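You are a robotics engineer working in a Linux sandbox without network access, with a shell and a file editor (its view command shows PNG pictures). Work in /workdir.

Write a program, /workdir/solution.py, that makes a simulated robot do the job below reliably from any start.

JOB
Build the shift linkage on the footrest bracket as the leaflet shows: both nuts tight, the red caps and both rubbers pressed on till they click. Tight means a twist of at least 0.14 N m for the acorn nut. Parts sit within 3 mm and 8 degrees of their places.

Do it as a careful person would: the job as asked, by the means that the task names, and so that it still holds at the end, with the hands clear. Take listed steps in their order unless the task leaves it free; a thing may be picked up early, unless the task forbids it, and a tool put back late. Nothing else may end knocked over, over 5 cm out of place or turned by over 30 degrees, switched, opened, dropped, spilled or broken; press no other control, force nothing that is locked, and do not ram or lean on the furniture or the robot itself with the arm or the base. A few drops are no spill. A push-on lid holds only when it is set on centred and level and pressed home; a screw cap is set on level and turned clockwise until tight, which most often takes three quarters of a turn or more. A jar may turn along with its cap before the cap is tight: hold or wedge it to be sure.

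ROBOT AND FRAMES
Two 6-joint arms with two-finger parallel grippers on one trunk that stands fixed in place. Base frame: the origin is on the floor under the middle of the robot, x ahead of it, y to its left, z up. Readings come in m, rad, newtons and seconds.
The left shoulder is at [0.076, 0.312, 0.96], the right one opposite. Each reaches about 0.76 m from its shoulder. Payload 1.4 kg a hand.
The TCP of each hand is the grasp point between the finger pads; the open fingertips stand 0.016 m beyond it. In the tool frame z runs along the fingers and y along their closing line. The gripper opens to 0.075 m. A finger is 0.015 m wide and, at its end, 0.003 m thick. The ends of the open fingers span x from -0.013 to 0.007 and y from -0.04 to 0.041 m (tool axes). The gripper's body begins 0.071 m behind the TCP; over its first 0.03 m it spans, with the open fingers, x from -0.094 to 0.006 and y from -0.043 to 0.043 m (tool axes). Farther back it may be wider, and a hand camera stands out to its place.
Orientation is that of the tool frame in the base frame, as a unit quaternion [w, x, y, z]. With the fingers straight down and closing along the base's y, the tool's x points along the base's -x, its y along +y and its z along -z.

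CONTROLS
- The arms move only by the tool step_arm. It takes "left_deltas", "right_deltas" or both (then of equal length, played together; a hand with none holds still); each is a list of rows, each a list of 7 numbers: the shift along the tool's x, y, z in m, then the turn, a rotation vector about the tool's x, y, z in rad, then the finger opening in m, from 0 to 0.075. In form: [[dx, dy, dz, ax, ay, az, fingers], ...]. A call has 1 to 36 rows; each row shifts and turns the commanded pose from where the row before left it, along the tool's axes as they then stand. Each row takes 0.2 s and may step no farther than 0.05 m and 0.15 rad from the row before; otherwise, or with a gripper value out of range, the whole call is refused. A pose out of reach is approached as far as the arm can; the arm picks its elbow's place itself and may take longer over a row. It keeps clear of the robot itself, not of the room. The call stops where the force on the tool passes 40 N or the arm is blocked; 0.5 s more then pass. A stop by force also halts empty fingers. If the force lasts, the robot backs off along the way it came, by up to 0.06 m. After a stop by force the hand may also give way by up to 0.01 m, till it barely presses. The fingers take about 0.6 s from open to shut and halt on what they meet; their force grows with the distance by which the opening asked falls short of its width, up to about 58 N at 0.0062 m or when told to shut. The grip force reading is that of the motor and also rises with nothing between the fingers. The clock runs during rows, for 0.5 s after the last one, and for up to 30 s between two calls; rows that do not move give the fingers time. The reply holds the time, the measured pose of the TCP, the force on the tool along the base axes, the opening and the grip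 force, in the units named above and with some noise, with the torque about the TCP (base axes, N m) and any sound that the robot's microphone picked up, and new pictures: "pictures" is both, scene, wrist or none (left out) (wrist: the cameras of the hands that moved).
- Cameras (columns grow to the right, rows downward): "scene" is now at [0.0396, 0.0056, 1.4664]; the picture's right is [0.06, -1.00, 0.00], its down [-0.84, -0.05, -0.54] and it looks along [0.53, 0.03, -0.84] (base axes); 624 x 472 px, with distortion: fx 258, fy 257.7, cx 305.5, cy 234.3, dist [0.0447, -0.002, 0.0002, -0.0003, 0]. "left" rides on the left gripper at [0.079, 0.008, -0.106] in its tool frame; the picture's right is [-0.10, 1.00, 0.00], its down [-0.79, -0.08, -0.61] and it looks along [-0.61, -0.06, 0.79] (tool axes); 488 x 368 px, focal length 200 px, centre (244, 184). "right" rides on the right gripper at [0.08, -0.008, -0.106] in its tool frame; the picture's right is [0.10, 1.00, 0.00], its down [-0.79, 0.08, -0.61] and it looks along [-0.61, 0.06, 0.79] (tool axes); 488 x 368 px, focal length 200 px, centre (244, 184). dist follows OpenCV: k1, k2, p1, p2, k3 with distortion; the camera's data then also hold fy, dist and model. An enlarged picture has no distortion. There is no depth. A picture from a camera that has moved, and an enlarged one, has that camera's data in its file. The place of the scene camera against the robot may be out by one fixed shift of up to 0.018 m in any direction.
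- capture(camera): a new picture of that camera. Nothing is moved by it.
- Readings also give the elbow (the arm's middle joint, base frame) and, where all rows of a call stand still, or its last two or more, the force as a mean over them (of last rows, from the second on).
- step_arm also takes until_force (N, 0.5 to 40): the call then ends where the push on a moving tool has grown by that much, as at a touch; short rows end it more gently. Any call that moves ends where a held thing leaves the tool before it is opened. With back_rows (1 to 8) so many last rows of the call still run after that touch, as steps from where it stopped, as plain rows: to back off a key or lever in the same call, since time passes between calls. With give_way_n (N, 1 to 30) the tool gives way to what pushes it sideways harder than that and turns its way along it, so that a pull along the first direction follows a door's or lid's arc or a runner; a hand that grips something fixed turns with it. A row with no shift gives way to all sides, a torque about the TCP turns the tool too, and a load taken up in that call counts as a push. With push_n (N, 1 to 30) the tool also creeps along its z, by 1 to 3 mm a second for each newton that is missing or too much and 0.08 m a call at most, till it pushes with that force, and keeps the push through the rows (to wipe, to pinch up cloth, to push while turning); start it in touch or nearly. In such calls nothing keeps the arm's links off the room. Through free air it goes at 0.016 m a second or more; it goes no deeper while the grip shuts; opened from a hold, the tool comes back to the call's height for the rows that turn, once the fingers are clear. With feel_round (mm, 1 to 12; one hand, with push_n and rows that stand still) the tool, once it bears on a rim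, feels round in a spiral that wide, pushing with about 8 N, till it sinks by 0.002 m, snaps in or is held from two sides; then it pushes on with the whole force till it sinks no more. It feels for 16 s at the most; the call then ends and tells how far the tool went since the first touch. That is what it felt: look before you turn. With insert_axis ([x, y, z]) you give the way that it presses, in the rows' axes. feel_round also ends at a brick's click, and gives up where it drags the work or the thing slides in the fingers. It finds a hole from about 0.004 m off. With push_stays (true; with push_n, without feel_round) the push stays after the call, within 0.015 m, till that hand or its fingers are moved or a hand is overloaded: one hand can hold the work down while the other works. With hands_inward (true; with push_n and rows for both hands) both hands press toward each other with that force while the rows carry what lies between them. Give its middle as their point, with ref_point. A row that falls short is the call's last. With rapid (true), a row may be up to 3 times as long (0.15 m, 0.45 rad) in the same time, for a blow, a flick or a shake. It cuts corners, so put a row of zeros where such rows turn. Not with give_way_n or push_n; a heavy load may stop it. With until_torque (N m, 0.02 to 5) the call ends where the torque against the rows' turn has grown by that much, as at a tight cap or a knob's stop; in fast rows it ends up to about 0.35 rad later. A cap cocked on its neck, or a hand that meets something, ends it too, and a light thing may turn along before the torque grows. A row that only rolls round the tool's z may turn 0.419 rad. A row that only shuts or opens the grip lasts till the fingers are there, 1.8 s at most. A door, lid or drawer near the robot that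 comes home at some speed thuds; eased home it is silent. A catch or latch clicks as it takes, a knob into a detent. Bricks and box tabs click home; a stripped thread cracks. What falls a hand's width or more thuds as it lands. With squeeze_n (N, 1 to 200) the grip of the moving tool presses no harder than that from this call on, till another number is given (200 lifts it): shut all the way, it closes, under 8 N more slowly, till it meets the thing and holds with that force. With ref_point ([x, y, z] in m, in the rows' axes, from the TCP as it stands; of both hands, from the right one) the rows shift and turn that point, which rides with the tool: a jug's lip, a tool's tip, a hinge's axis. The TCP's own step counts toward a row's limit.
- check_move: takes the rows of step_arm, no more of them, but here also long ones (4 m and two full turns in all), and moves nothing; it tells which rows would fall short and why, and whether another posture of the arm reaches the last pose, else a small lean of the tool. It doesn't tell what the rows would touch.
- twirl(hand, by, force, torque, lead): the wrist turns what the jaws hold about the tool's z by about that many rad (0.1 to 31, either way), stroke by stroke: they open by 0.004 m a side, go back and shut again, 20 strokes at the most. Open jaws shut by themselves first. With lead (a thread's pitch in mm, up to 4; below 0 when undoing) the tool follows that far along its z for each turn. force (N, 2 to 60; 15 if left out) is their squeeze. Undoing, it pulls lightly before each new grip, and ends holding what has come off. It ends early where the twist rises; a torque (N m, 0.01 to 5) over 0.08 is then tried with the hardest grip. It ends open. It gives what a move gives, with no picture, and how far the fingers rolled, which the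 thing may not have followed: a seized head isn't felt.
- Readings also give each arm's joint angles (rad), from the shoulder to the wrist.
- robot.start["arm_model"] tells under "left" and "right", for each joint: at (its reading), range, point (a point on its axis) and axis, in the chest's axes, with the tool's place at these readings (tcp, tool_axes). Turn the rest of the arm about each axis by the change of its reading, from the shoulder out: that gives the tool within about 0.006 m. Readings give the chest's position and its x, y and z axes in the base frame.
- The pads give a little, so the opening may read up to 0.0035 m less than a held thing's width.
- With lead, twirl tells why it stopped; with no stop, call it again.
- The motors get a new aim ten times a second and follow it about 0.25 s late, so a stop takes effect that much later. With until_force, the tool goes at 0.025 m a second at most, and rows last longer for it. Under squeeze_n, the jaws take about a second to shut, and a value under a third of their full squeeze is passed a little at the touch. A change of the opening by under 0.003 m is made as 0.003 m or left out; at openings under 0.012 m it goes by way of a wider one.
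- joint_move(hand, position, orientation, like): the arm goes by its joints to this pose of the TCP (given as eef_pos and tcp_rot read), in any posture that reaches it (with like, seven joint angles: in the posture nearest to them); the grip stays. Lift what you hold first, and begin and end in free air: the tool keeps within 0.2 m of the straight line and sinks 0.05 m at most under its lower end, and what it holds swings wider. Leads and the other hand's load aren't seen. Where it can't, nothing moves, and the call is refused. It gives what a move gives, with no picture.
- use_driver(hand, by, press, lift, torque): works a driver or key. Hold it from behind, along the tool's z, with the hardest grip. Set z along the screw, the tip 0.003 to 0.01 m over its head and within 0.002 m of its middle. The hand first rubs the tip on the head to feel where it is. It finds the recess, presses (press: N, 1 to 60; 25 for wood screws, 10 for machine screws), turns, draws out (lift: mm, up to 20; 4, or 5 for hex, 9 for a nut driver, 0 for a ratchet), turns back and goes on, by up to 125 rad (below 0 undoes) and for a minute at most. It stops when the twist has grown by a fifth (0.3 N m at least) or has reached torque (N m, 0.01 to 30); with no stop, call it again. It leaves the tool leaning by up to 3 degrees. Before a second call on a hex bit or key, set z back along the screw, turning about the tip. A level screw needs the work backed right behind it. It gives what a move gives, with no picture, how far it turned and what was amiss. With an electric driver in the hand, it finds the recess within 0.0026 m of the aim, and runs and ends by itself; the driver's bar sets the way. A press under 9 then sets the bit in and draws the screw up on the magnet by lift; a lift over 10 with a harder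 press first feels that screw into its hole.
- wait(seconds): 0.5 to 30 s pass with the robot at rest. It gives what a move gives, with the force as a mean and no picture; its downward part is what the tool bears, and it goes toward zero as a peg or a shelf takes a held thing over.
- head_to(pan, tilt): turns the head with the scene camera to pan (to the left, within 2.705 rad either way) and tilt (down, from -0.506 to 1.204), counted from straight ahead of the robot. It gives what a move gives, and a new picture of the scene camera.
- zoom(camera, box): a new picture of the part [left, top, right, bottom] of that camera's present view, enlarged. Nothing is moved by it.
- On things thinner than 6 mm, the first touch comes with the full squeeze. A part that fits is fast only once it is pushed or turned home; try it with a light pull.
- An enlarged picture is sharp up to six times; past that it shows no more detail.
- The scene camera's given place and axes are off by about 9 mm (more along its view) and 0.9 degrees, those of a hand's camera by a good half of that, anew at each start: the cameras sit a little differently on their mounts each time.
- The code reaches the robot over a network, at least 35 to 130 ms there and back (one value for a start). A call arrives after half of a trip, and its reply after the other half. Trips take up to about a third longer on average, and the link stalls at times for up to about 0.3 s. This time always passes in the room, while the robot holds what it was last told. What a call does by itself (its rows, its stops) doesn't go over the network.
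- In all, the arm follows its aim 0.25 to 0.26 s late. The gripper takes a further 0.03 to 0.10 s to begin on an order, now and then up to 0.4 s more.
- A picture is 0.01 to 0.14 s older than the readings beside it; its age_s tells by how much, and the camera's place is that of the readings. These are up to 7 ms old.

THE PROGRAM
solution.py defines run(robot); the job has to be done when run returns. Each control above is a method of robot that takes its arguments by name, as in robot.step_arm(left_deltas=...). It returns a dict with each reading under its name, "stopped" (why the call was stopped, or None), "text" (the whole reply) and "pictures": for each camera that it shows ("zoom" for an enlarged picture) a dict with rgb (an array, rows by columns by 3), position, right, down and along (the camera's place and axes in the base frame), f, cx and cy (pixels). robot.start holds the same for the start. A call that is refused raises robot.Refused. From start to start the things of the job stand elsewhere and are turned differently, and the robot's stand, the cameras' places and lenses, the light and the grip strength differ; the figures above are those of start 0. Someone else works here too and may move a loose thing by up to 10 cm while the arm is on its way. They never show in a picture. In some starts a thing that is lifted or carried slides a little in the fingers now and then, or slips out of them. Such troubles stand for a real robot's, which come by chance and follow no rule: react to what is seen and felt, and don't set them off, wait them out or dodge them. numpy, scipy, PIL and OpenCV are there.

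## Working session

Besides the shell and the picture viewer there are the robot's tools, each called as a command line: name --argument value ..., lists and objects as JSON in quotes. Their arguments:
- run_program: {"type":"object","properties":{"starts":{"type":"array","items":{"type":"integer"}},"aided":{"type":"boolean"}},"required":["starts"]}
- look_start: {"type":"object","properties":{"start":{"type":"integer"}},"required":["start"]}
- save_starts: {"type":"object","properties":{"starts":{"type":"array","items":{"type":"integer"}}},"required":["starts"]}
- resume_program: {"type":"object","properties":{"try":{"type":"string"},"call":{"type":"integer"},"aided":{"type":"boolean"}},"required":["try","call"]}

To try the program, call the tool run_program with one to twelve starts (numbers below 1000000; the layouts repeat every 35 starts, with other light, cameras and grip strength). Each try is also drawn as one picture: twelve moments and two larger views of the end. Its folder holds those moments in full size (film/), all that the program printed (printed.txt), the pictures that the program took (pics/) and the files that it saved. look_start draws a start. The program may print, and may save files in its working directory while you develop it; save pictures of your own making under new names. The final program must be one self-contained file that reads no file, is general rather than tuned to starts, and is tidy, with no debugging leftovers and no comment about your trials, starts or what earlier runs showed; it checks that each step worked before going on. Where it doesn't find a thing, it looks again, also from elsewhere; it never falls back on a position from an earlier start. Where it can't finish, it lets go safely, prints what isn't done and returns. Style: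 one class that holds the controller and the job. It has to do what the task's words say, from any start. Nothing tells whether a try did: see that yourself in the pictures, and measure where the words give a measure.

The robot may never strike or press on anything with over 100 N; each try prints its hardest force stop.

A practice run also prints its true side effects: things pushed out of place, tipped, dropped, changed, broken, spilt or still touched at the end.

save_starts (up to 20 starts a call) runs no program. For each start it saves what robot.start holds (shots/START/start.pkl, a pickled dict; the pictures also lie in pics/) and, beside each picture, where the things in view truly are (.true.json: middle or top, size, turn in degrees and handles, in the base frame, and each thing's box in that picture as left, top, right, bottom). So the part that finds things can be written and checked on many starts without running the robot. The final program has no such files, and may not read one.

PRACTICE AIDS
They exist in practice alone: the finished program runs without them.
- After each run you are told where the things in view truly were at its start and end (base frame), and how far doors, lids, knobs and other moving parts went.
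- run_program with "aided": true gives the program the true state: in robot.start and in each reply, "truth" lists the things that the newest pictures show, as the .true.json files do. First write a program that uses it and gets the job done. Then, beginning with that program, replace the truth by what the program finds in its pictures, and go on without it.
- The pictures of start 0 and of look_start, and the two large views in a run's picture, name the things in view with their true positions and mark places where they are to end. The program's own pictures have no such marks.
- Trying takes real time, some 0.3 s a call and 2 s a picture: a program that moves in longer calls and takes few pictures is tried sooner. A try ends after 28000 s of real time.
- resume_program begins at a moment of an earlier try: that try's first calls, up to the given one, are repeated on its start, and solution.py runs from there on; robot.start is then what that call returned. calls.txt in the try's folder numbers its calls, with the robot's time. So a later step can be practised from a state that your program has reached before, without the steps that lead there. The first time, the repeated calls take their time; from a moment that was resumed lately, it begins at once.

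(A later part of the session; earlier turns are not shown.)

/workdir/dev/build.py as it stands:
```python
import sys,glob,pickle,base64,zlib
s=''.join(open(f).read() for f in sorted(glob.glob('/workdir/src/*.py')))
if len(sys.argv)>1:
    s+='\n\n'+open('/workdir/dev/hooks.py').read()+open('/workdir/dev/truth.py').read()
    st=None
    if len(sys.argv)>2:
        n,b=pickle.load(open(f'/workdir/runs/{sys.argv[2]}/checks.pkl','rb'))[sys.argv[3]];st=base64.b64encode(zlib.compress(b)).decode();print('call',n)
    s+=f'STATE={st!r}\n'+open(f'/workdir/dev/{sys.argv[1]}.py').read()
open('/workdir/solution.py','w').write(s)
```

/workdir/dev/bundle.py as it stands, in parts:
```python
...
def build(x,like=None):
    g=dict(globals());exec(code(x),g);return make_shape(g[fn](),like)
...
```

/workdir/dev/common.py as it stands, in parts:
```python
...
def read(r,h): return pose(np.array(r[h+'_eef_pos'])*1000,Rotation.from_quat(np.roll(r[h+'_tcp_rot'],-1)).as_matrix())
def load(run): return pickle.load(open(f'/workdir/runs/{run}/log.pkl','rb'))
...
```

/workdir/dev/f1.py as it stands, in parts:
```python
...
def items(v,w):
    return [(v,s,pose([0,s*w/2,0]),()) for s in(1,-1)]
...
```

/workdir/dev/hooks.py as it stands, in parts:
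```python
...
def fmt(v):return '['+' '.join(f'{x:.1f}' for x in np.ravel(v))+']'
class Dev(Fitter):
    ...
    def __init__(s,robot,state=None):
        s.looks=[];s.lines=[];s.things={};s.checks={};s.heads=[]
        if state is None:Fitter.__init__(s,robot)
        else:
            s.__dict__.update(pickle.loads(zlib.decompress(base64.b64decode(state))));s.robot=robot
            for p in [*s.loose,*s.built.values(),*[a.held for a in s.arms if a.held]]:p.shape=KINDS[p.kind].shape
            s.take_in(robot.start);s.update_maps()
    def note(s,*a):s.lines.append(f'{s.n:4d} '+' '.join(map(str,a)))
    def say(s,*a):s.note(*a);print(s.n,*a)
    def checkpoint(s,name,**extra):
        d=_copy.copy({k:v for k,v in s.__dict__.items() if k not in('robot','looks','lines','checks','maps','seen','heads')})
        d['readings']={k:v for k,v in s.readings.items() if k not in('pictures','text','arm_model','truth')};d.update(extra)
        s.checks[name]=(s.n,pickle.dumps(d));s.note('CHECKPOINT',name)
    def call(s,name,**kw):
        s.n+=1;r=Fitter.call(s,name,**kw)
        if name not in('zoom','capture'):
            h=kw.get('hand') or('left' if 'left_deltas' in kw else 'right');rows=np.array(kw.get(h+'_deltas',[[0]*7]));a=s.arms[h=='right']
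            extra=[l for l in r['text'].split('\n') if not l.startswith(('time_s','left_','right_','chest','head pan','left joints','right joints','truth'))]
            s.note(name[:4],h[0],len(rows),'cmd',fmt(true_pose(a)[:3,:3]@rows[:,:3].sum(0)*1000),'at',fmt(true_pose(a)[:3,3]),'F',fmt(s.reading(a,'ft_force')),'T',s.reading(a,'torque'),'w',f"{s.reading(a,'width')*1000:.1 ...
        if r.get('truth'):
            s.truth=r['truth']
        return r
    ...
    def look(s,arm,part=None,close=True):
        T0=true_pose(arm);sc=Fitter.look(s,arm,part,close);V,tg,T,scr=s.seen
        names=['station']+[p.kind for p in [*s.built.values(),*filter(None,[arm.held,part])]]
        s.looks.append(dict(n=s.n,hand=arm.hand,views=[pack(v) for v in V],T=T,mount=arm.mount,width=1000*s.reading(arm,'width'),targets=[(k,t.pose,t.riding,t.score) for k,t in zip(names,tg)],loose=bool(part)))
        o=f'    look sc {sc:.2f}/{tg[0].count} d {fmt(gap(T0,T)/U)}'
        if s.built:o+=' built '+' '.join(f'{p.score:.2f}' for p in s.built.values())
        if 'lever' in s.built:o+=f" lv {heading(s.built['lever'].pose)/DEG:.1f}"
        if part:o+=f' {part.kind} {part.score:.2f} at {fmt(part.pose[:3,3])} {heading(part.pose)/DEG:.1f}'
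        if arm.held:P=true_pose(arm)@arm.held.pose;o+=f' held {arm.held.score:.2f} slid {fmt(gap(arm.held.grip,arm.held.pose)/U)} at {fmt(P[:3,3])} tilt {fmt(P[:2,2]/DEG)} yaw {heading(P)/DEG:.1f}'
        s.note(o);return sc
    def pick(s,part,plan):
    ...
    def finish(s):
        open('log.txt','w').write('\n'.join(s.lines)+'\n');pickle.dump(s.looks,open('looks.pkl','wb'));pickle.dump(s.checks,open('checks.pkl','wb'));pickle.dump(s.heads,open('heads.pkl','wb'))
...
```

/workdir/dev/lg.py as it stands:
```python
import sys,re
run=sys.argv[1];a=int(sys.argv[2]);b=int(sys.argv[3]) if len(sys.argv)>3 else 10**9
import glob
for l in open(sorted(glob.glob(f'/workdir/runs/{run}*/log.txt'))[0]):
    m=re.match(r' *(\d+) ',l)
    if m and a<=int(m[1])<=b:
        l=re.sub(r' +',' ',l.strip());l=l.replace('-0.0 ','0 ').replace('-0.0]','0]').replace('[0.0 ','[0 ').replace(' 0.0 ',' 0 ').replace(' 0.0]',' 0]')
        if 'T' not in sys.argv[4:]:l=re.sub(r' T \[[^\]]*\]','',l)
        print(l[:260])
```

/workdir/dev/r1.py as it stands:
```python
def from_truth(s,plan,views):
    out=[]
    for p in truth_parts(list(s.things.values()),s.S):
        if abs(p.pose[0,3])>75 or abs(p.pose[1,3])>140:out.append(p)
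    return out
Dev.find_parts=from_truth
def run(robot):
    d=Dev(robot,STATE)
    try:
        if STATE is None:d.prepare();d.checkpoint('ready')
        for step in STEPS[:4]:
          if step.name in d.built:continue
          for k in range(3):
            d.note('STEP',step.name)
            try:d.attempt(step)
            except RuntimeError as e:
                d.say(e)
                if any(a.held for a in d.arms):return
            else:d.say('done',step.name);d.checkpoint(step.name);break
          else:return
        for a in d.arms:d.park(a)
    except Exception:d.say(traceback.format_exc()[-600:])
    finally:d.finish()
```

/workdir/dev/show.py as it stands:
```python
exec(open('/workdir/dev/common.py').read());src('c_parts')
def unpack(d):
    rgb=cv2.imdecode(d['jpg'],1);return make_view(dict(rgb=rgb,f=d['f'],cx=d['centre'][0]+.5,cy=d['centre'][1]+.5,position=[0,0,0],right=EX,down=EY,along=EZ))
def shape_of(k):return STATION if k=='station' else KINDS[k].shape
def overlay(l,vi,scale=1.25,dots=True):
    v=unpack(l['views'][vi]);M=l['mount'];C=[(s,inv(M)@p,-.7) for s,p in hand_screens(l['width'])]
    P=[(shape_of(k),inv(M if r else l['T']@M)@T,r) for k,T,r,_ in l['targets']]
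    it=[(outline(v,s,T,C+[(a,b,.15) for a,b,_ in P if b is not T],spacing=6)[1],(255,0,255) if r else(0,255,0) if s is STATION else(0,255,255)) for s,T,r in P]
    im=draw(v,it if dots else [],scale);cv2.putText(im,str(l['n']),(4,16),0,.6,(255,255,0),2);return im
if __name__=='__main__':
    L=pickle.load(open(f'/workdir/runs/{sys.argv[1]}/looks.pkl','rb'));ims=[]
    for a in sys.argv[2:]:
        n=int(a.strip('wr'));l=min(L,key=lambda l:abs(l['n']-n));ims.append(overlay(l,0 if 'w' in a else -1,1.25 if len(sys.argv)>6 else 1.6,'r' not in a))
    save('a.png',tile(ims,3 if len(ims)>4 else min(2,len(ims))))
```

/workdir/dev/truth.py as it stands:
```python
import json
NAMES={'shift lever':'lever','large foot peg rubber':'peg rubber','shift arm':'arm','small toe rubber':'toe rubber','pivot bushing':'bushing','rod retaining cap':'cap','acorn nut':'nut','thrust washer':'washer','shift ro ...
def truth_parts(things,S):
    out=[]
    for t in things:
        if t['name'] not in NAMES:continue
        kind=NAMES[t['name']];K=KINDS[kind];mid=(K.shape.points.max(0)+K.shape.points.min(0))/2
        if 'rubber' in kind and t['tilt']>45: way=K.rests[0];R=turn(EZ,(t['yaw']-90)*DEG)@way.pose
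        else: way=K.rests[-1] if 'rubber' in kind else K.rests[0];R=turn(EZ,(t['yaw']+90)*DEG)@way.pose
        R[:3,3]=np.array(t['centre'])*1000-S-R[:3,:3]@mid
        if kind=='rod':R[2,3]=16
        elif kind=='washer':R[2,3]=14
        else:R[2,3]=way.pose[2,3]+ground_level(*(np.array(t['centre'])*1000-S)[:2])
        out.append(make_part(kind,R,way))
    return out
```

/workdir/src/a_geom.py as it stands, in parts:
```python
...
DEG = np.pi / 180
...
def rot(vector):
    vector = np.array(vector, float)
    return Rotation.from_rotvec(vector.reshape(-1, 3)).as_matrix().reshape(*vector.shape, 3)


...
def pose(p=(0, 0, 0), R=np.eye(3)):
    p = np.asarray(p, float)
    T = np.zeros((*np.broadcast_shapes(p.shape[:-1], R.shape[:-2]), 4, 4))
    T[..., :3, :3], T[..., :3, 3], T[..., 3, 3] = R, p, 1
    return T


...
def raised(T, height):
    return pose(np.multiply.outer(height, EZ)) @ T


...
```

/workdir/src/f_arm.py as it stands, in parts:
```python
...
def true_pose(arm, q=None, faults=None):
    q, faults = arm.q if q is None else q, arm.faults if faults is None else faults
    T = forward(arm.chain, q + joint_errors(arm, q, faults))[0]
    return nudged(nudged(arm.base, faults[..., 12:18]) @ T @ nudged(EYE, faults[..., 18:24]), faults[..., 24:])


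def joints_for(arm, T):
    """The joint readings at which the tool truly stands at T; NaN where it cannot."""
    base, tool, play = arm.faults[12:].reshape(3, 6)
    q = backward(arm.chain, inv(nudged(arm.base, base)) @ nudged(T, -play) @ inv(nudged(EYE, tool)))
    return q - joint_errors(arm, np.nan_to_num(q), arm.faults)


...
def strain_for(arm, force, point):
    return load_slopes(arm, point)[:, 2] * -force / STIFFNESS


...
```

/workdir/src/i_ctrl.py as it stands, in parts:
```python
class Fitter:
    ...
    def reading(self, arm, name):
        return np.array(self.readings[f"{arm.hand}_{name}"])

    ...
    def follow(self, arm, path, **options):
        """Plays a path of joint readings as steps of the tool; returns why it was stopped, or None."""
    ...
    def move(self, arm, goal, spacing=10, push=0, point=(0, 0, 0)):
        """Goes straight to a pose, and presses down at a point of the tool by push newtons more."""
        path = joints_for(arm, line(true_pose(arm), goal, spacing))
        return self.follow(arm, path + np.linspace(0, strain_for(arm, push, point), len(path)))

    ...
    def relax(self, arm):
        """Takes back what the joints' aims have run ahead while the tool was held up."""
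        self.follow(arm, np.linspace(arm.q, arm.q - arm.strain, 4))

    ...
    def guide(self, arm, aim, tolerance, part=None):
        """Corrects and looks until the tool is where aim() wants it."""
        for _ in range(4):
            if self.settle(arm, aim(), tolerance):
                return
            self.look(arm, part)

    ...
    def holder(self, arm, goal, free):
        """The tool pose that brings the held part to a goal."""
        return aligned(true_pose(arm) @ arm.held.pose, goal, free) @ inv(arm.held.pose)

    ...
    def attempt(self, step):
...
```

```bash
cd /workdir; python3 dev/lg.py 017 186 260 T; python3 dev/show.py 017_start1 226w 226 226r 200r
```

```text
186 look sc 0.66/1346 d [0.6 -0.4 0.4 0.1 0 0.1] built 0.47 held 0.73 slid [0 0 0.4 0.2 1.0 0.1] at [-0.6 38.8 84.4] tilt [-0.4 -0.2] yaw 0.3
187 step l 3 cmd [-4.0 0.8 -25.2] at [-3.4 39.0 77.4] F [-0.1 -0.2 -0.6] T [-0.03 0.02 0. ] w 34.5/39
189 look sc 0.71/1182 d [-0.4 -0.1 0.4 0.1 -0.1 0.1] built 0.71 held 0.70 slid [-0.2 0.1 0.4 -0.1 0.2 -0.3] at [-5.6 40.7 58.9] tilt [-1.1 0.2] yaw 0.3
190 step l 1 cmd [0.6 -0.5 0.2] at [-4.4 38.2 76.3] F [-2.1 1.0 -1.5] T [ 0.05 -0.03 0.01] w 34.5/40
191 step l 1 cmd [1.0 0 1.2] at [-2.9 38.9 76.2] F [-3.1 2.4 -1.1] T [-0.01 0.01 0. ] w 34.5/40
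192 step l 1 cmd [0.1 -0.6 1.3] at [-3.8 37.6 76.3] F [0.6 0.2 -0.6] T [ 0. 0.01 -0.01] w 34.5/39
193 step l 1 cmd [0.6 0.4 1.2] at [-4.3 37.7 77.7] F [-3.5 2.1 -0.9] T [0.02 0.01 0. ] w 34.5/39
194 step l 1 cmd [0.9 0.3 0.3] at [-1.6 37.0 80.6] F [-2.5 0.6 -1.4] T [0.01 0.01 0.01] w 34.5/39
195 step l 1 cmd [-0.9 0.7 -1.6] at [-3.0 36.8 79.4] F [1.2 0.6 0] T [ 0.05 0.04 -0.01] w 34.5/40
197 look sc 0.69/1214 d [1.3 0.1 -0.3 0.1 0.3 0.1] built 0.42 held 0.74 slid [-0.1 0 0.7 0.2 0.7 -0.1] at [-3.9 38.8 60.0] tilt [0.8 -0.2] yaw -0.0
198 step l 1 cmd [-0.9 0.7 -0.5] at [-3.5 39.1 76.5] F [1.8 -0.3 -0.2] T [ 0. -0.01 0.02] w 34.5/40
199 step l 1 cmd [0.4 -0.6 1.2] at [-3.7 39.1 76.3] F [2.7 -1.9 -1.0] T [ 0.06 -0.02 -0.01] w 34.5/40
200 step l 1 cmd [0.6 -0.6 1.4] at [-3.7 39.1 76.4] F [0.3 -1.1 -2.0] T [ 0.01 -0.02 -0.03] w 34.5/40
201 step l 1 cmd [0.5 -0.6 1.4] at [-3.0 38.1 78.5] F [-1.8 0.1 -0.7] T [ 0.04 -0.01 0.01] w 34.5/40
203 look sc 0.70/1195 d [-0.7 0.1 0 -0.2 -0.2 0.1] built 0.64 held 0.72 slid [-0.1 0.1 0.3 -0.1 0.3 -0.3] at [-5.6 40.0 59.7] tilt [-0.7 0.4] yaw -0.2
204 step l 1 cmd [0.5 0 -0.3] at [-3.6 38.1 78.8] F [-0.2 0.9 -1.6] T [ 0. 0.02 -0.01] w 34.5/40
205 step l 1 cmd [0.5 0.1 -0.5] at [-2.7 37.3 81.2] F [-0.5 0.2 -0.7] T [0.07 0.03 0.02] w 34.5/40
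206 step l 1 cmd [-0.2 0.5 -3.2] at [-2.2 37.6 78.8] F [-1.0 0.9 -0.7] T [ 0. -0.02 -0.02] w 34.5/40
208 look sc 0.71/1204 d [0 -0.6 0 0.0 -0.1 -0.2] built 0.59 held 0.75 slid [-0.1 0 0.6 0.1 0.7 -0.2] at [-4.3 38.8 59.8] tilt [0.1 0] yaw 0.2
209 step l 2 cmd [-0.2 0.8 -14.3] at [-1.8 36.9 66.6] F [1.0 -0.9 0.4] T [0.05 0.01 0.02] w 34.5/40
210 step l 1 cmd [-0.8 0.8 -1.4] at [-2.1 37.7 64.2] F [0.8 -0.5 -0.9] T [-0.02 0.02 0.03] w 34.5/39
212 look sc 0.73/1094 d [-0.4 -0.2 0.1 -0.1 0.1 0.1] built 0.77 held 0.71 slid [-0.1 0 0.6 0.1 0.7 -0.2] at [-4.6 39.3 45.3] tilt [0.2 0] yaw -0.1
213 step l 1 cmd [-0.3 0.5 -2.5] at [-3.7 37.9 62.3] F [-0.2 -1.0 -0.5] T [0.02 0.06 0.01] w 34.5/40
215 look sc 0.76/1133 d [0.1 0.2 -0.5 0.1 -0.1 0] built 1.00 held 0.72 slid [-0.1 0 0.6 0.1 0.7 -0.2] at [-5.8 40.0 42.8] tilt [0.3 0] yaw -0.1
216 step l 1 cmd [0.5 0.1 -2.5] at [-3.8 38.9 57.9] F [0.8 -0.6 -0.4] T [ 0.01 0. -0.01] w 34.5/40
218 look sc 0.74/1106 d [0 -0.4 -0.2 -0.1 0 0] built 0.00 held 0.69 slid [-0.1 0 0.6 0.1 0.7 -0.2] at [-6.0 40.4 38.6] tilt [0.1 0] yaw -0.1
219 step l 3 cmd [0.7 -0.2 -6.0] at [-3.5 38.2 57.4] F [4.5 -1.1 3.2] T [-0.01 0.04 -0.01] w 34.5/39
220 step l 1 cmd [1.6 -1.2 -8.3] at [-3.5 37.8 56.5] F [-3.1 1.4 4.4] T [-0.06 0.01 0. ] w 34.5/39
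221 step l 1 cmd [1.5 -0.8 -8.3] at [-2.5 38.5 55.6] F [0.5 -1.0 8.0] T [0.02 0.05 0.02] w 34.5/39
222 step l 1 cmd [0.8 -1.2 -8.3] at [-2.6 38.3 55.2] F [-1.6 0.6 9.6] T [ 0.05 0.05 -0.01] w 34.5/39
223 step l 1 cmd [0.6 -1.0 -8.3] at [-3.3 36.8 52.8] F [-1.9 -0.1 11.4] T [ 0.07 0.1 -0.04] w 34.5/40
224 step l 1 cmd [0.9 0.1 -8.2] at [-2.7 37.8 52.5] F [0.9 0 13.1] T [ 0.05 0.06 -0.03] w 34.5/40
226 look sc 0.76/1073 d [-0.9 0.7 2.1 0.3 0 -0.1] built 0.00 held 0.69 slid [-0.1 0 0.6 0.1 0.7 -0.2] at [-5.8 40.4 35.6] tilt [0.2 -0.1] yaw -0.1
226 the lever does not go home
```

View /workdir/tmp/a.png

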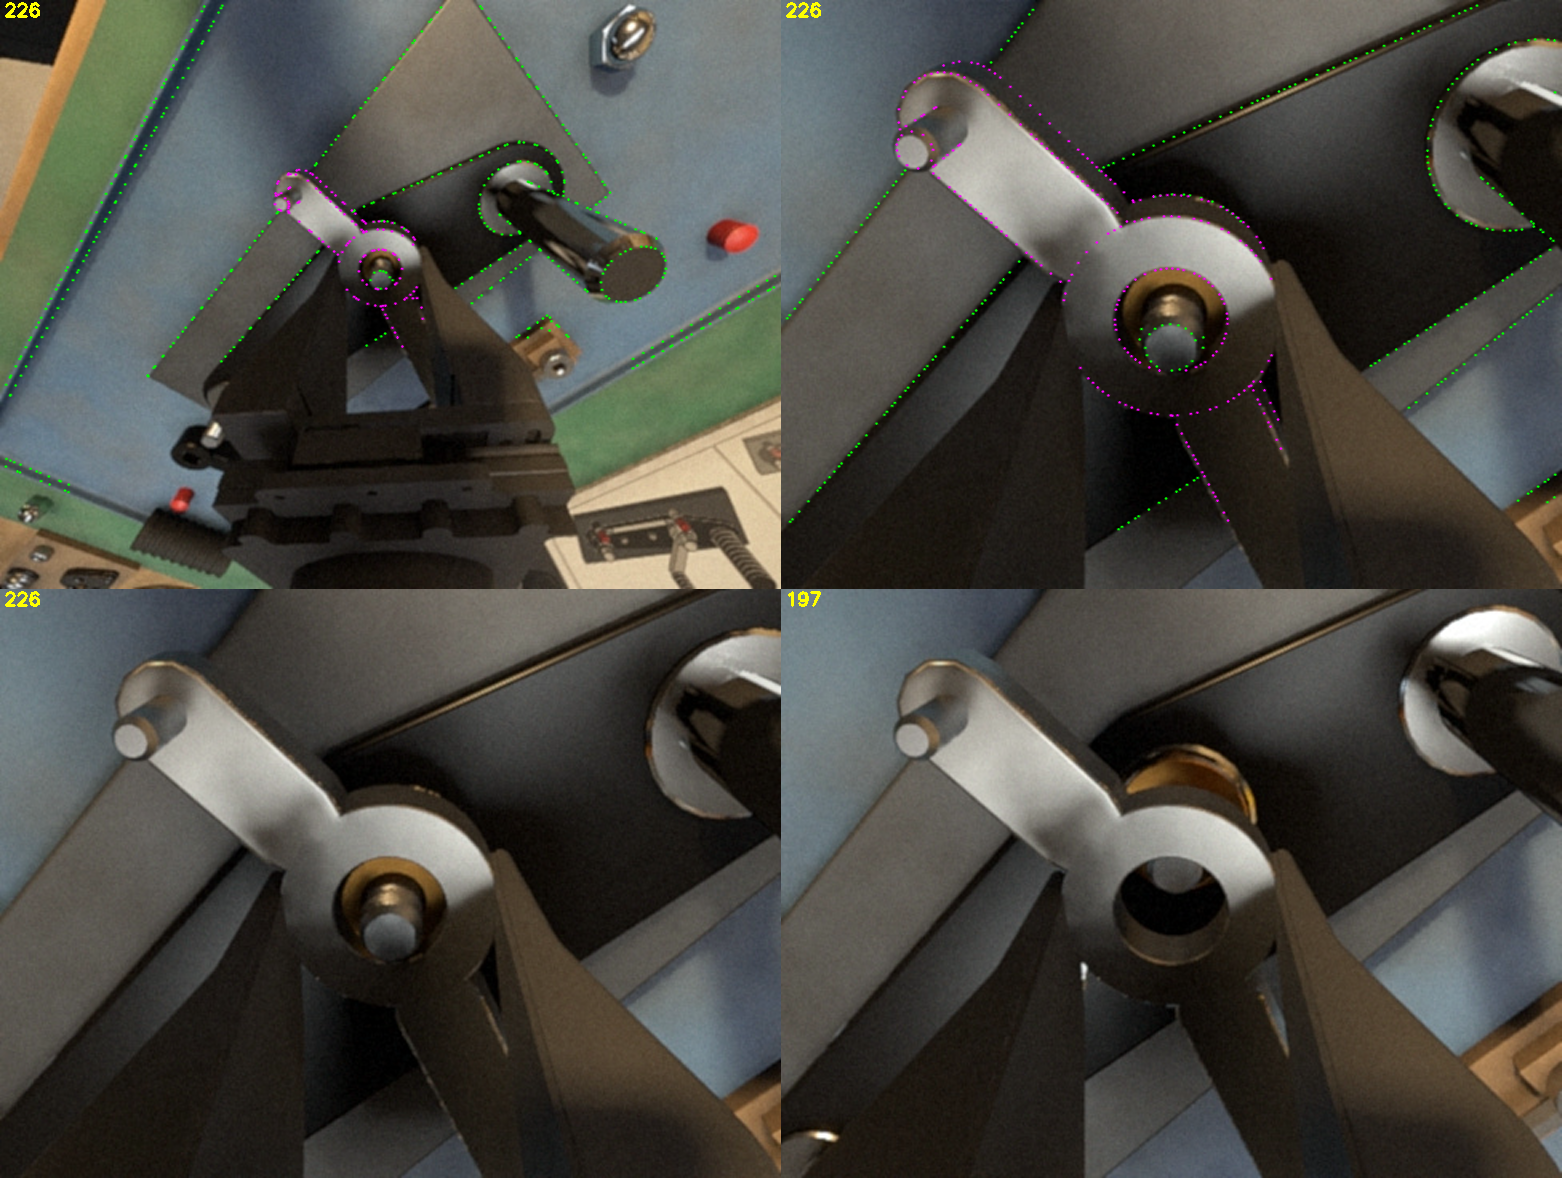

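```bash
cd /workdir; cat > dev/x0.py <<'E'
def run(robot):
    d=Dev(robot,STATE)
    try:test(d,*d.arms)
    except Exception:d.say(traceback.format_exc()[-700:])
    finally:d.finish()
E
python3 - <<'E'
p='/workdir/dev/r1.py';s=open(p).read()
s=s.replace("    finally:d.finish()","    finally:d.checkpoint('end');d.finish()")
open(p,'w').write(s)
E
cat > solution.py <<'E'
import numpy as np
def run(robot):
    def go(rows,**k):
        r=robot.step_arm(left_deltas=rows,**k)
        ex=[l for l in r['text'].split('\n') if not l.startswith(('time_s','left_','right_','chest','head pan','left joints','right joints','truth'))]
        print(k,r['left_eef_pos'],r['left_ft_force'],r['left_torque'],r['stopped'],ex,[(t['centre'],t['tilt']) for t in r.get('truth') or [] if t['name']=='shift lever'])
    go([[0]*7]*2,pictures='wrist')
    go([[0]*6+[.05]]*5,pictures='wrist')
    go([[0]*6+[.05]]*10,pictures='wrist')
E
```

```text
(no output)
```

resume_program --try "017_start1" --call 218 --aided true

```text
start 1: the program ran to its end; ended at 202 s after 3 calls; force stops 0; side effects: none; picture: runs/018_start1/film.png
truly, at the start (base frame, m): pivot bushing middle [0.385, 0.429, 0.748], turned 31.0 degrees; shift lever middle [0.462, 0.321, 0.768], turned -105.0 degrees; thrust washer middle [0.34, 0.335, 0.759], turned -90.0 degrees; shift arm middle [0.438, -0.101, 0.76], turned 99.0 degrees; shift rod middle [0.535, 0.07, 0.764], turned -90.0 degrees; acorn nut middle [0.421, 0.25, 0.753], turned 61.0 degrees; acorn nut middle [0.354, -0.307, 0.749], turned 111.0 degrees; rod retaining cap middle [0.54, 0.25, 0.751], turned -90.0 degrees; rod retaining cap middle [0.446, -0.184, 0.751], turned 149.0 degrees; small toe rubber middle [0.61,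 -0.109, 0.75], turned -8.0 degrees; large foot peg rubber middle [0.48, -0.228, 0.76], turned 95.0 degrees; footrest bracket middle [0.415, 0.08, 0.797], turned -90.0 degrees; blue job tray middle [0.44, 0.08, 0.746], turned -90.0 degrees; washer rest middle [0.34, 0.335, 0.751], turned -90.0 degrees; adjuster nut middle [0.386, -0.38, 0.752], turned -90.0 degrees; rod rest middle [0.535, 0.07, 0.752], turned -90.0 degrees
truly, at the end (base frame, m): pivot bushing middle [0.41, 0.12, 0.779], turned 179.0 degrees; shift lever middle [0.426, 0.11, 0.806], turned -90.0 degrees; shift arm middle [0.438, -0.101, 0.76], turned 99.0 degrees; shift rod middle [0.535, 0.07, 0.764], turned -90.0 degrees; acorn nut middle [0.421, 0.25, 0.753], turned 61.0 degrees; acorn nut middle [0.354, -0.307, 0.749], turned 111.0 degrees; rod retaining cap middle [0.54, 0.25, 0.751], turned -90.0 degrees; rod retaining cap middle [0.446, -0.184, 0.751], turned 149.0 degrees; small toe rubber middle [0.61, -0.109, 0.75], turned -8.0 degrees; large foot peg rubber middle [0.48, -0.228, 0.76], turned 95.0 degrees; footrest bracket middle [0.415, 0.08, 0.797], turned -90.0 degrees; blue job tray middle [0.44, 0.08, 0.746], turned -90.0 degrees; rod rest middle [0.535, 0.07, 0.752], turned -90.0 degrees; lock spring middle [0.387, -0.46, 0.756], turned -90.0 degrees; adjuster nut middle [0.386, -0.38, 0.752], turned -90.0 degrees; release parts board middle [0.423, -0.45, 0.75], turned -90.0 degrees
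{'pictures': 'wrist'} [0.4117, 0.1189, 0.801] [1.8, 0.0, -0.5] [0.03, 0.05, 0.03] None [] [([0.424, 0.11, 0.807], 1)]
{'pictures': 'wrist'} [0.4117, 0.1193, 0.801] [0.0, -1.0, 0.3] [-0.01, -0.04, 0.0] None [] [([0.426, 0.11, 0.806], 3)]
{'pictures': 'wrist'} [0.4117, 0.1193, 0.8011] [-0.7, -0.6, 0.3] [-0.03, -0.02, 0.02] None [] [([0.426, 0.11, 0.806], 3)]
```

```bash
cd /workdir; python3 - <<'E'
p='/workdir/dev/hooks.py';s=open(p).read()
a=s.index('    def checkpoint(');b=s.index('    def call(')
s=s[:a]+'''    def checkpoint(s,name):
        d={k:v for k,v in s.__dict__.items() if k not in('robot','looks','lines','checks','maps','seen','heads','call','truth')}
        d['readings']={k:v for k,v in s.readings.items() if k not in('pictures','text','arm_model','truth')}
        big=[s.clutter,s.things,*[x for K in KINDS.values() for x in(K.shape,*K.rests)],*[a.chain for a in s.arms]]
        s.checks[str(name)]=(s.n,_copy.deepcopy(d,{id(b):b for b in big}))
        if isinstance(name,str):s.note('CHECKPOINT',name)
'''+s[b:]
s=s.replace("        s.note(o);return sc","        s.note(o+s.truly(arm));s.checkpoint(s.n);return sc\n"+'''    def truly(s,arm):
        if not arm.held or s.S is None:return ''
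        P=(true_pose(arm)@arm.held.pose)[:3,3];c=[t for t in getattr(s,'truth',[]) if NAMES.get(t['name'])==arm.held.kind]
        if not c:return ''
        t=min(c,key=lambda t:np.linalg.norm(np.array(t['centre'])*1000-s.S-P))
        return f" TRUE {fmt(np.array(t['centre'])*1000-s.S)} t{t['tilt']} y{t['yaw']+90}"''')
s=s.replace("for p in [*s.loose,*s.built.values(),*[a.held for a in s.arms if a.held]]:p.shape=KINDS[p.kind].shape","for p in [*s.loose,*s.built.values(),*[a.held for a in s.arms if a.held]]:\n                p.shape=KINDS[p.kind].shape\n                if p.way is not None:p.way=min(KINDS[p.kind].rests,key=lambda w:abs(w.pose-p.way.pose).sum())")
open(p,'w').write(s)
p='/workdir/dev/build.py';s=open(p).read()
s=s.replace("n,b=pickle.load(open(f'/workdir/runs/{sys.argv[2]}/checks.pkl','rb'))[sys.argv[3]];","n,b=pickle.load(open(glob.glob(f'/workdir/runs/{sys.argv[2]}*/checks.pkl')[0],'rb'))[sys.argv[3]];b=b if isinstance(b,bytes) else pickle.dumps(b);")
s=s.replace("open('/workdir/solution.py','w')","    if 'def run(' not in open(f'/workdir/dev/{sys.argv[1]}.py').read():s+=open('/workdir/dev/x0.py').read()\nopen('/workdir/solution.py','w')")
open(p,'w').write(s)
E
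cat > dev/x1.py <<'E'
exec_r1=None
def from_truth(s,plan,views):
    return [p for p in truth_parts(list(s.things.values()),s.S) if abs(p.pose[0,3])>75 or abs(p.pose[1,3])>140]
Dev.find_parts=from_truth
def test(d,L,R):
    try:d.attempt(STEPS[1])
    except RuntimeError as e:d.say(e)
    a=L
    if a.held:
        for k in range(5):
            d.move(a,true_pose(a),3,3,a.held.pose[:3,3]);d.look(a)
E
python3 dev/build.py x1 015 bushing
```

```text
call 157
```

resume_program --try "015_start1" --call 157 --aided true

```text
start 1: the program ran to its end; ended at 204 s after 81 calls; force stops 0; side effects: sl lever is still touched; picture: runs/019_start1/film.png
truly, at the start (base frame, m): pivot bushing middle [0.385, 0.429, 0.748], turned 31.0 degrees; shift lever middle [0.462, 0.321, 0.768], turned -105.0 degrees; thrust washer middle [0.34, 0.335, 0.759], turned -90.0 degrees; shift arm middle [0.438, -0.101, 0.76], turned 99.0 degrees; shift rod middle [0.535, 0.07, 0.764], turned -90.0 degrees; acorn nut middle [0.421, 0.25, 0.753], turned 61.0 degrees; acorn nut middle [0.354, -0.307, 0.749], turned 111.0 degrees; rod retaining cap middle [0.54, 0.25, 0.751], turned -90.0 degrees; rod retaining cap middle [0.446, -0.184, 0.751], turned 149.0 degrees; small toe rubber middle [0.61, -0.109, 0.75], turned -8.0 degrees; large foot peg rubber middle [0.48, -0.228, 0.76], turned 95.0 degrees; footrest bracket middle [0.415, 0.08, 0.797], turned -90.0 degrees; blue job tray middle [0.44, 0.08, 0.746], turned -90.0 degrees; washer rest middle [0.34, 0.335, 0.751], turned -90.0 degrees; adjuster nut middle [0.386, -0.38, 0.752], turned -90.0 degrees; rod rest middle [0.535, 0.07, 0.752], turned -90.0 degrees
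truly, at the end (base frame, m): pivot bushing middle [0.41, 0.12, 0.778], turned -179.0 degrees; shift lever middle [0.427, 0.11, 0.798], turned -87.0 degrees; shift arm middle [0.438, -0.101, 0.76], turned 99.0 degrees; shift rod middle [0.535, 0.07, 0.764], turned -90.0 degrees; acorn nut middle [0.421, 0.25, 0.753], turned 61.0 degrees; acorn nut middle [0.354, -0.307, 0.749], turned 111.0 degrees; rod retaining cap middle [0.54, 0.25, 0.751], turned -90.0 degrees; rod retaining cap middle [0.446, -0.184, 0.751], turned 149.0 degrees; small toe rubber middle [0.61, -0.109, 0.75], turned -8.0 degrees; large foot peg rubber middle [0.48, -0.228, 0.76], turned 95.0 degrees; footrest bracket middle [0.415, 0.08, 0.797], turned -90.0 degrees; blue job tray middle [0.44, 0.08, 0.746], turned -90.0 degrees; rod rest middle [0.535, 0.07, 0.752], turned -90.0 degrees; lock spring middle [0.387, -0.46, 0.756], turned -90.0 degrees; adjuster nut middle [0.386, -0.38, 0.752], turned -90.0 degrees; release parts board middle [0.423, -0.45, 0.75], turned -90.0 degrees
223 the lever does not go home
```

```bash
cd /workdir; python3 dev/lg.py 019 205 270 T
```

```text
206 look sc 0.73/1116 d [-0.2 -0.1 -0.1 0 -0.1 0] built 0.79 held 0.68 slid [0.8 0.2 0.4 -0.1 0.1 -0.4] at [-5.2 39.8 45.1] tilt [-0.5 0.4] yaw 0.1 TRUE [10.0 30.0 68.0] t1 y0.0
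207 step l 1 cmd [0.3 0.1 -2.5] at [-4.0 38.1 59.6] F [-1.1 0.4 -0.9] T [0. 0. 0.02] w 34.5/39
209 look sc 0.74/1113 d [0.4 0 0.3 0 0 0.1] built 0.00 held 0.68 slid [0.8 0.2 0.4 -0.1 0.1 -0.4] at [-6.0 40.3 41.4] tilt [0 0.1] yaw 0.1 TRUE [9.0 30.0 65.0] t0 y0.0
210 step l 1 cmd [0.7 -0.2 -2.5] at [-3.3 38.0 58.1] F [-3.0 2.1 -0.3] T [-0.01 0.02 0.06] w 34.5/40
212 look sc 0.76/1102 d [0.1 -0.1 -0.3 0 -0.1 0.1] built 0.00 held 0.67 slid [0.8 0.2 0.4 -0.1 0.1 -0.4] at [-5.5 40.1 39.3] tilt [-0.1 0.1] yaw 0.1 TRUE [9.0 30.0 63.0] t0 y0.0
213 step l 1 cmd [0.4 0 -2.0] at [-3.2 38.2 55.0] F [-1.9 1.3 -0.9] T [-0.02 0.01 0.06] w 34.5/40
215 look sc 0.77/1072 d [-0.2 -0.1 -0.1 0 0 -0.1] built 0.00 held 0.69 slid [0.8 0.2 0.4 -0.1 0.1 -0.4] at [-5.8 40.3 36.4] tilt [0.1 0.1] yaw 0.1 TRUE [9.0 30.0 60.0] t1 y0.0
216 step l 3 cmd [0.7 -0.1 -6.0] at [-3.5 37.6 54.6] F [0.2 0.4 1.8] T [-0.04 0.03 0.01] w 34.5/40
217 step l 1 cmd [2.1 -1.1 -8.5] at [-2.7 36.8 54.0] F [-0.8 0.2 3.1] T [-0.02 0.03 -0.02] w 34.5/40
218 step l 1 cmd [1.4 -0.6 -8.5] at [-2.4 37.1 53.4] F [-2.5 1.3 7.7] T [-0.03 0.01 0. ] w 34.5/39
219 step l 1 cmd [1.0 -0.7 -8.4] at [-2.2 37.4 53.1] F [0.2 -0.6 9.6] T [-0.01 0.05 -0.01] w 34.5/40
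220 step l 1 cmd [0.8 -0.7 -8.4] at [-2.5 37.0 52.7] F [-0.5 0.3 12.9] T [-0.02 0.05 -0.01] w 34.5/39
221 step l 1 cmd [0.8 -0.4 -8.4] at [-2.4 37.1 51.6] F [0.8 -0.6 15.6] T [ 0.04 0.06 -0.04] w 34.5/39
223 look sc 0.77/1071 d [-0.9 0.9 2.2 0.2 0.1 0] built 0.00 held 0.67 slid [0.8 0.2 0.4 -0.1 0.1 -0.4] at [-5.7 40.3 35.4] tilt [0.1 -0.1] yaw 0 TRUE [9.0 30.0 59.0] t0 y0.0
223 the lever does not go home
224 step l 1 cmd [0.7 -0.7 -8.4] at [-1.7 37.0 46.5] F [0.9 -0.6 17.3] T [-0.1 -0.1 0. ] w 34.2/39
226 look sc 0.74/1048 d [-0.1 0 0.1 0 0 0] built 0.46 held 0.28 slid [0.8 0.2 0.4 -0.1 0.1 -0.4] at [-4.1 39.3 28.2] tilt [-0.1 0.1] yaw -0.1 TRUE [12.0 30.0 54.0] t2 y3.0
227 step l 1 cmd [0.5 -0.6 -8.4] at [-1.5 37.4 46.1] F [0.3 -0.4 19.4] T [-0.1 -0.16 0.05] w 34.2/38
229 look sc 0.75/1045 d [-0.3 -0.4 0.7 0.1 0 -0.1] built 0.45 held 0.29 slid [0.8 0.2 0.4 -0.1 0.1 -0.4] at [-4.1 39.2 28.2] tilt [-0.1 0.1] yaw -0.1 TRUE [12.0 30.0 54.0] t2 y3.0
230 step l 1 cmd [0.3 -0.4 -8.3] at [-1.8 36.5 46.2] F [-0.9 -0.3 24.3] T [-0.1 -0.2 0.01] w 34.2/38
232 look sc 0.76/1048 d [0 0.5 0.5 -0.1 0 0.1] built 0.46 held 0.30 slid [0.8 0.2 0.4 -0.1 0.1 -0.4] at [-4.1 39.2 28.2] tilt [-0.3 0.2] yaw -0.1 TRUE [12.0 30.0 54.0] t2 y3.0
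233 step l 1 cmd [0.1 -0.4 -8.3] at [-1.8 37.1 46.0] F [-3.0 1.0 24.8] T [-0.18 -0.23 0.01] w 34.2/38
235 look sc 0.76/1049 d [-0.1 -0.1 0.7 0.1 0.1 -0.1] built 0.50 held 0.28 slid [0.8 0.2 0.4 -0.1 0.1 -0.4] at [-4.2 39.2 28.3] tilt [-0.2 0.1] yaw -0.1 TRUE [12.0 30.0 54.0] t2 y3.0
236 step l 1 cmd [0 -0.2 -8.2] at [-2.0 36.0 46.2] F [-2.3 1.5 27.8] T [-0.19 -0.19 0. ] w 34.2/38
238 look sc 0.76/1052 d [0.2 1.0 0.5 0 -0.1 0.2] built 0.45 held 0.30 slid [0.8 0.2 0.4 -0.1 0.1 -0.4] at [-4.1 39.2 28.2] tilt [-0.2 0.2] yaw -0.1 TRUE [12.0 30.0 54.0] t2 y3.0
```

```bash
cd /workdir; python3 dev/show.py 019_start1 223r 226r 223wr 226w
```

```text
(no output)
```

View /workdir/tmp/a.png

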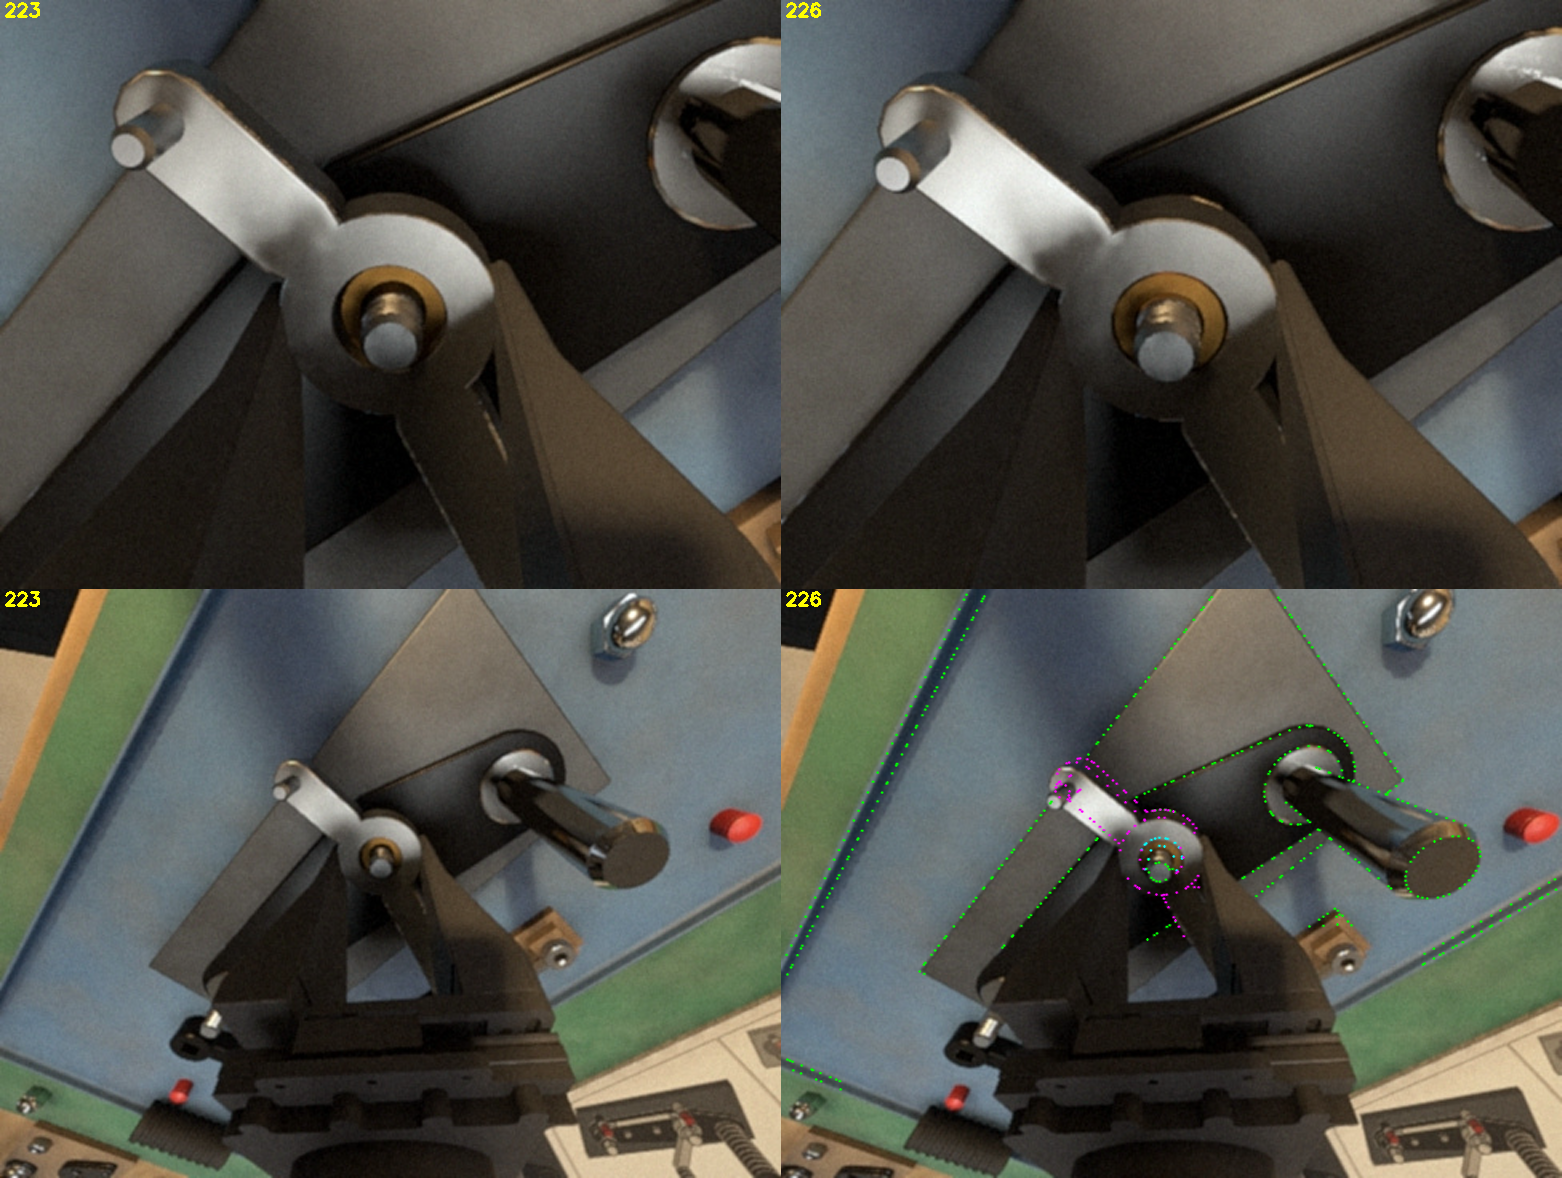

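```bash
cd /workdir; cat > dev/x2.py <<'E'
def test(d,a,R):
    def h(tag):d.look(a);d.say(tag,fmt((true_pose(a)@a.held.pose)[:3,3]),fmt(d.reading(a,'ft_force')),d.truly(a))
    def wig(vs,push):
        T=true_pose(a);c=(T@a.held.pose)[:3,3]
        P=[T]+[pose(c)@pose(R=rot(np.array(v)*DEG))@pose(-c)@T for v in vs]+[T]
        path=joints_for(a,np.array(P));d.follow(a,path+np.linspace(0,strain_for(a,push,a.held.pose[:3,3]),len(path)))
    d.move(a,true_pose(a),3,4,a.held.pose[:3,3]);h('push4')
    wig([(0,0,4),(0,0,4),(0,0,-4),(0,0,-4)],0);h('yaw')
    wig([(2,0,0),(2,0,0),(-2,0,0),(-2,0,0)],0);h('tiltx')
    wig([(0,2,0),(0,2,0),(0,-2,0),(0,-2,0)],0);h('tilty')
    d.relax(a);d.move(a,raised(true_pose(a),5));h('up')
    d.move(a,raised(true_pose(a),-14),5);h('down')
E
python3 dev/build.py x2 019 215
```

```text
call 215
```

resume_program --try "019_start1" --call 215 --aided true

```text
start 1: the program ran to its end; ended at 203 s after 19 calls; force stops 0; side effects: sl lever is still touched; picture: runs/020_start1/film.png
truly, at the start (base frame, m): pivot bushing middle [0.385, 0.429, 0.748], turned 31.0 degrees; shift lever middle [0.462, 0.321, 0.768], turned -105.0 degrees; thrust washer middle [0.34, 0.335, 0.759], turned -90.0 degrees; shift arm middle [0.438, -0.101, 0.76], turned 99.0 degrees; shift rod middle [0.535, 0.07, 0.764], turned -90.0 degrees; acorn nut middle [0.421, 0.25, 0.753], turned 61.0 degrees; acorn nut middle [0.354, -0.307, 0.749], turned 111.0 degrees; rod retaining cap middle [0.54, 0.25, 0.751], turned -90.0 degrees; rod retaining cap middle [0.446, -0.184, 0.751], turned 149.0 degrees; small toe rubber middle [0.61, -0.109, 0.75], turned -8.0 degrees; large foot peg rubber middle [0.48, -0.228, 0.76], turned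 95.0 degrees; footrest bracket middle [0.415, 0.08, 0.797], turned -90.0 degrees; blue job tray middle [0.44, 0.08, 0.746], turned -90.0 degrees; washer rest middle [0.34, 0.335, 0.751], turned -90.0 degrees; adjuster nut middle [0.386, -0.38, 0.752], turned -90.0 degrees; rod rest middle [0.535, 0.07, 0.752], turned -90.0 degrees
truly, at the end (base frame, m): pivot bushing middle [0.41, 0.12, 0.778], turned 179.0 degrees; shift lever middle [0.424, 0.11, 0.804], turned -90.0 degrees; shift arm middle [0.438, -0.101, 0.76], turned 99.0 degrees; shift rod middle [0.535, 0.07, 0.764], turned -90.0 degrees; acorn nut middle [0.421, 0.25, 0.753], turned 61.0 degrees; acorn nut middle [0.354, -0.307, 0.749], turned 111.0 degrees; rod retaining cap middle [0.54, 0.25, 0.751], turned -90.0 degrees; rod retaining cap middle [0.446, -0.184, 0.751], turned 149.0 degrees; small toe rubber middle [0.61, -0.109, 0.75], turned -8.0 degrees; large foot peg rubber middle [0.48, -0.228, 0.76], turned 95.0 degrees; footrest bracket middle [0.415, 0.08, 0.797], turned -90.0 degrees; blue job tray middle [0.44, 0.08, 0.746], turned -90.0 degrees; rod rest middle [0.535, 0.07, 0.752], turned -90.0 degrees; lock spring middle [0.387, -0.46, 0.756], turned -90.0 degrees; adjuster nut middle [0.386, -0.38, 0.752], turned -90.0 degrees; release parts board middle [0.423, -0.45, 0.75], turned -90.0 degrees
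218 push4 [-5.8 40.3 36.2] [2.6 -0.5 3.8]  TRUE [9.0 30.0 60.0] t1 y0.0
221 yaw [-5.9 40.3 36.3] [2.8 -1.1 3.5]  TRUE [9.0 30.0 60.0] t0 y-1.0
224 tiltx [-5.8 40.2 36.6] [-1.7 0.9 2.1]  TRUE [9.0 30.0 60.0] t1 y0.0
227 tilty [-5.8 40.0 36.8] [-2.2 1.5 2.2]  TRUE [9.0 29.0 60.0] t1 y0.0
231 up [-6.1 40.1 36.9] [0.5 -0.2 -0.4]  TRUE [9.0 30.0 60.0] t0 y0.0
234 down [-5.9 40.1 36.4] [1.0 0.2 3.5]  TRUE [9.0 30.0 60.0] t0 y0.0
```

```bash
cd /workdir; cat > dev/x2.py <<'E'
def test(d,a,R):
    def h(tag):d.look(a);d.say(tag,fmt((true_pose(a)@a.held.pose)[:3,3]),fmt(d.reading(a,'ft_force')),d.truly(a))
    for v in ((3,0,0),(3,0,0),(3,0,-2),(-9,4,0),(0,-8,0),(-4,4,0),(4,0,-3)):
        d.move(a,pose(v)@true_pose(a),2);h(v)
    d.move(a,raised(true_pose(a),14),5);h('up')
    d.guide(a,lambda:d.holder(a,pose([-4.5,40,45]),False),(.6,2,.01));h('lined')
    d.move(a,raised(true_pose(a),-18),5);h('down')
E
python3 dev/build.py x2 019 215
```

```text
call 215
```

resume_program --try "019_start1" --call 215 --aided true

```text
start 1: the program ran to its end; ended at 212 s after 39 calls; force stops 0; side effects: sl lever is still touched; picture: runs/021_start1/film.png
truly, at the start (base frame, m): pivot bushing middle [0.385, 0.429, 0.748], turned 31.0 degrees; shift lever middle [0.462, 0.321, 0.768], turned -105.0 degrees; thrust washer middle [0.34, 0.335, 0.759], turned -90.0 degrees; shift arm middle [0.438, -0.101, 0.76], turned 99.0 degrees; shift rod middle [0.535, 0.07, 0.764], turned -90.0 degrees; acorn nut middle [0.421, 0.25, 0.753], turned 61.0 degrees; acorn nut middle [0.354, -0.307, 0.749], turned 111.0 degrees; rod retaining cap middle [0.54, 0.25, 0.751], turned -90.0 degrees; rod retaining cap middle [0.446, -0.184, 0.751], turned 149.0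 degrees; small toe rubber middle [0.61, -0.109, 0.75], turned -8.0 degrees; large foot peg rubber middle [0.48, -0.228, 0.76], turned 95.0 degrees; footrest bracket middle [0.415, 0.08, 0.797], turned -90.0 degrees; blue job tray middle [0.44, 0.08, 0.746], turned -90.0 degrees; washer rest middle [0.34, 0.335, 0.751], turned -90.0 degrees; adjuster nut middle [0.386, -0.38, 0.752], turned -90.0 degrees; rod rest middle [0.535, 0.07, 0.752], turned -90.0 degrees
truly, at the end (base frame, m): pivot bushing middle [0.411, 0.12, 0.778], turned 179.0 degrees; shift lever middle [0.425, 0.11, 0.804], turned -90.0 degrees; shift arm middle [0.438, -0.101, 0.76], turned 99.0 degrees; shift rod middle [0.535, 0.07, 0.764], turned -90.0 degrees; acorn nut middle [0.421, 0.25, 0.753], turned 61.0 degrees; acorn nut middle [0.354, -0.307, 0.749], turned 111.0 degrees; rod retaining cap middle [0.54, 0.25, 0.751], turned -90.0 degrees; rod retaining cap middle [0.446, -0.184, 0.751], turned 149.0 degrees; small toe rubber middle [0.61, -0.109, 0.75], turned -8.0 degrees; large foot peg rubber middle [0.48, -0.228, 0.76], turned 95.0 degrees; footrest bracket middle [0.415, 0.08, 0.797], turned -90.0 degrees; blue job tray middle [0.44, 0.08, 0.746], turned -90.0 degrees; rod rest middle [0.535, 0.07, 0.752], turned -90.0 degrees; lock spring middle [0.387, -0.46, 0.756], turned -90.0 degrees; adjuster nut middle [0.386, -0.38, 0.752], turned -90.0 degrees; release parts board middle [0.423, -0.45, 0.75], turned -90.0 degrees
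218 (3, 0, 0) [-5.1 40.0 36.4] [-2.9 2.5 -0.6]  TRUE [10.0 30.0 60.0] t1 y0.0
221 (3, 0, 0) [-5.1 40.1 36.6] [-2.2 1.6 -0.8]  TRUE [10.0 30.0 60.0] t1 y0.0
224 (3, 0, -2) [-5.2 40.1 36.9] [-5.8 1.7 -0.4]  TRUE [10.0 30.0 60.0] t2 y0.0
227 (-9, 4, 0) [-5.4 40.3 36.6] [2.1 -1.6 1.2]  TRUE [10.0 30.0 60.0] t1 y0.0
230 (0, -8, 0) [-5.4 39.7 36.8] [-1.6 0.6 0.2]  TRUE [10.0 29.0 60.0] t1 y0.0
233 (-4, 4, 0) [-5.6 39.8 36.6] [4.0 -0.6 1.3]  TRUE [9.0 30.0 60.0] t0 y0.0
236 (4, 0, -3) [-5.6 39.8 36.7] [-2.3 1.5 0.7]  TRUE [9.0 29.0 60.0] t0 y0.0
239 up [-5.5 39.7 40.5] [-0.3 0.5 -1.4]  TRUE [10.0 29.0 63.0] t1 y0.0
251 lined [-5.2 39.9 46.1] [0.8 -0.3 -1.1]  TRUE [10.0 30.0 69.0] t1 y0.0
254 down [-5.1 40.1 36.4] [1.5 -0.4 3.6]  TRUE [10.0 30.0 60.0] t1 y0.0
```

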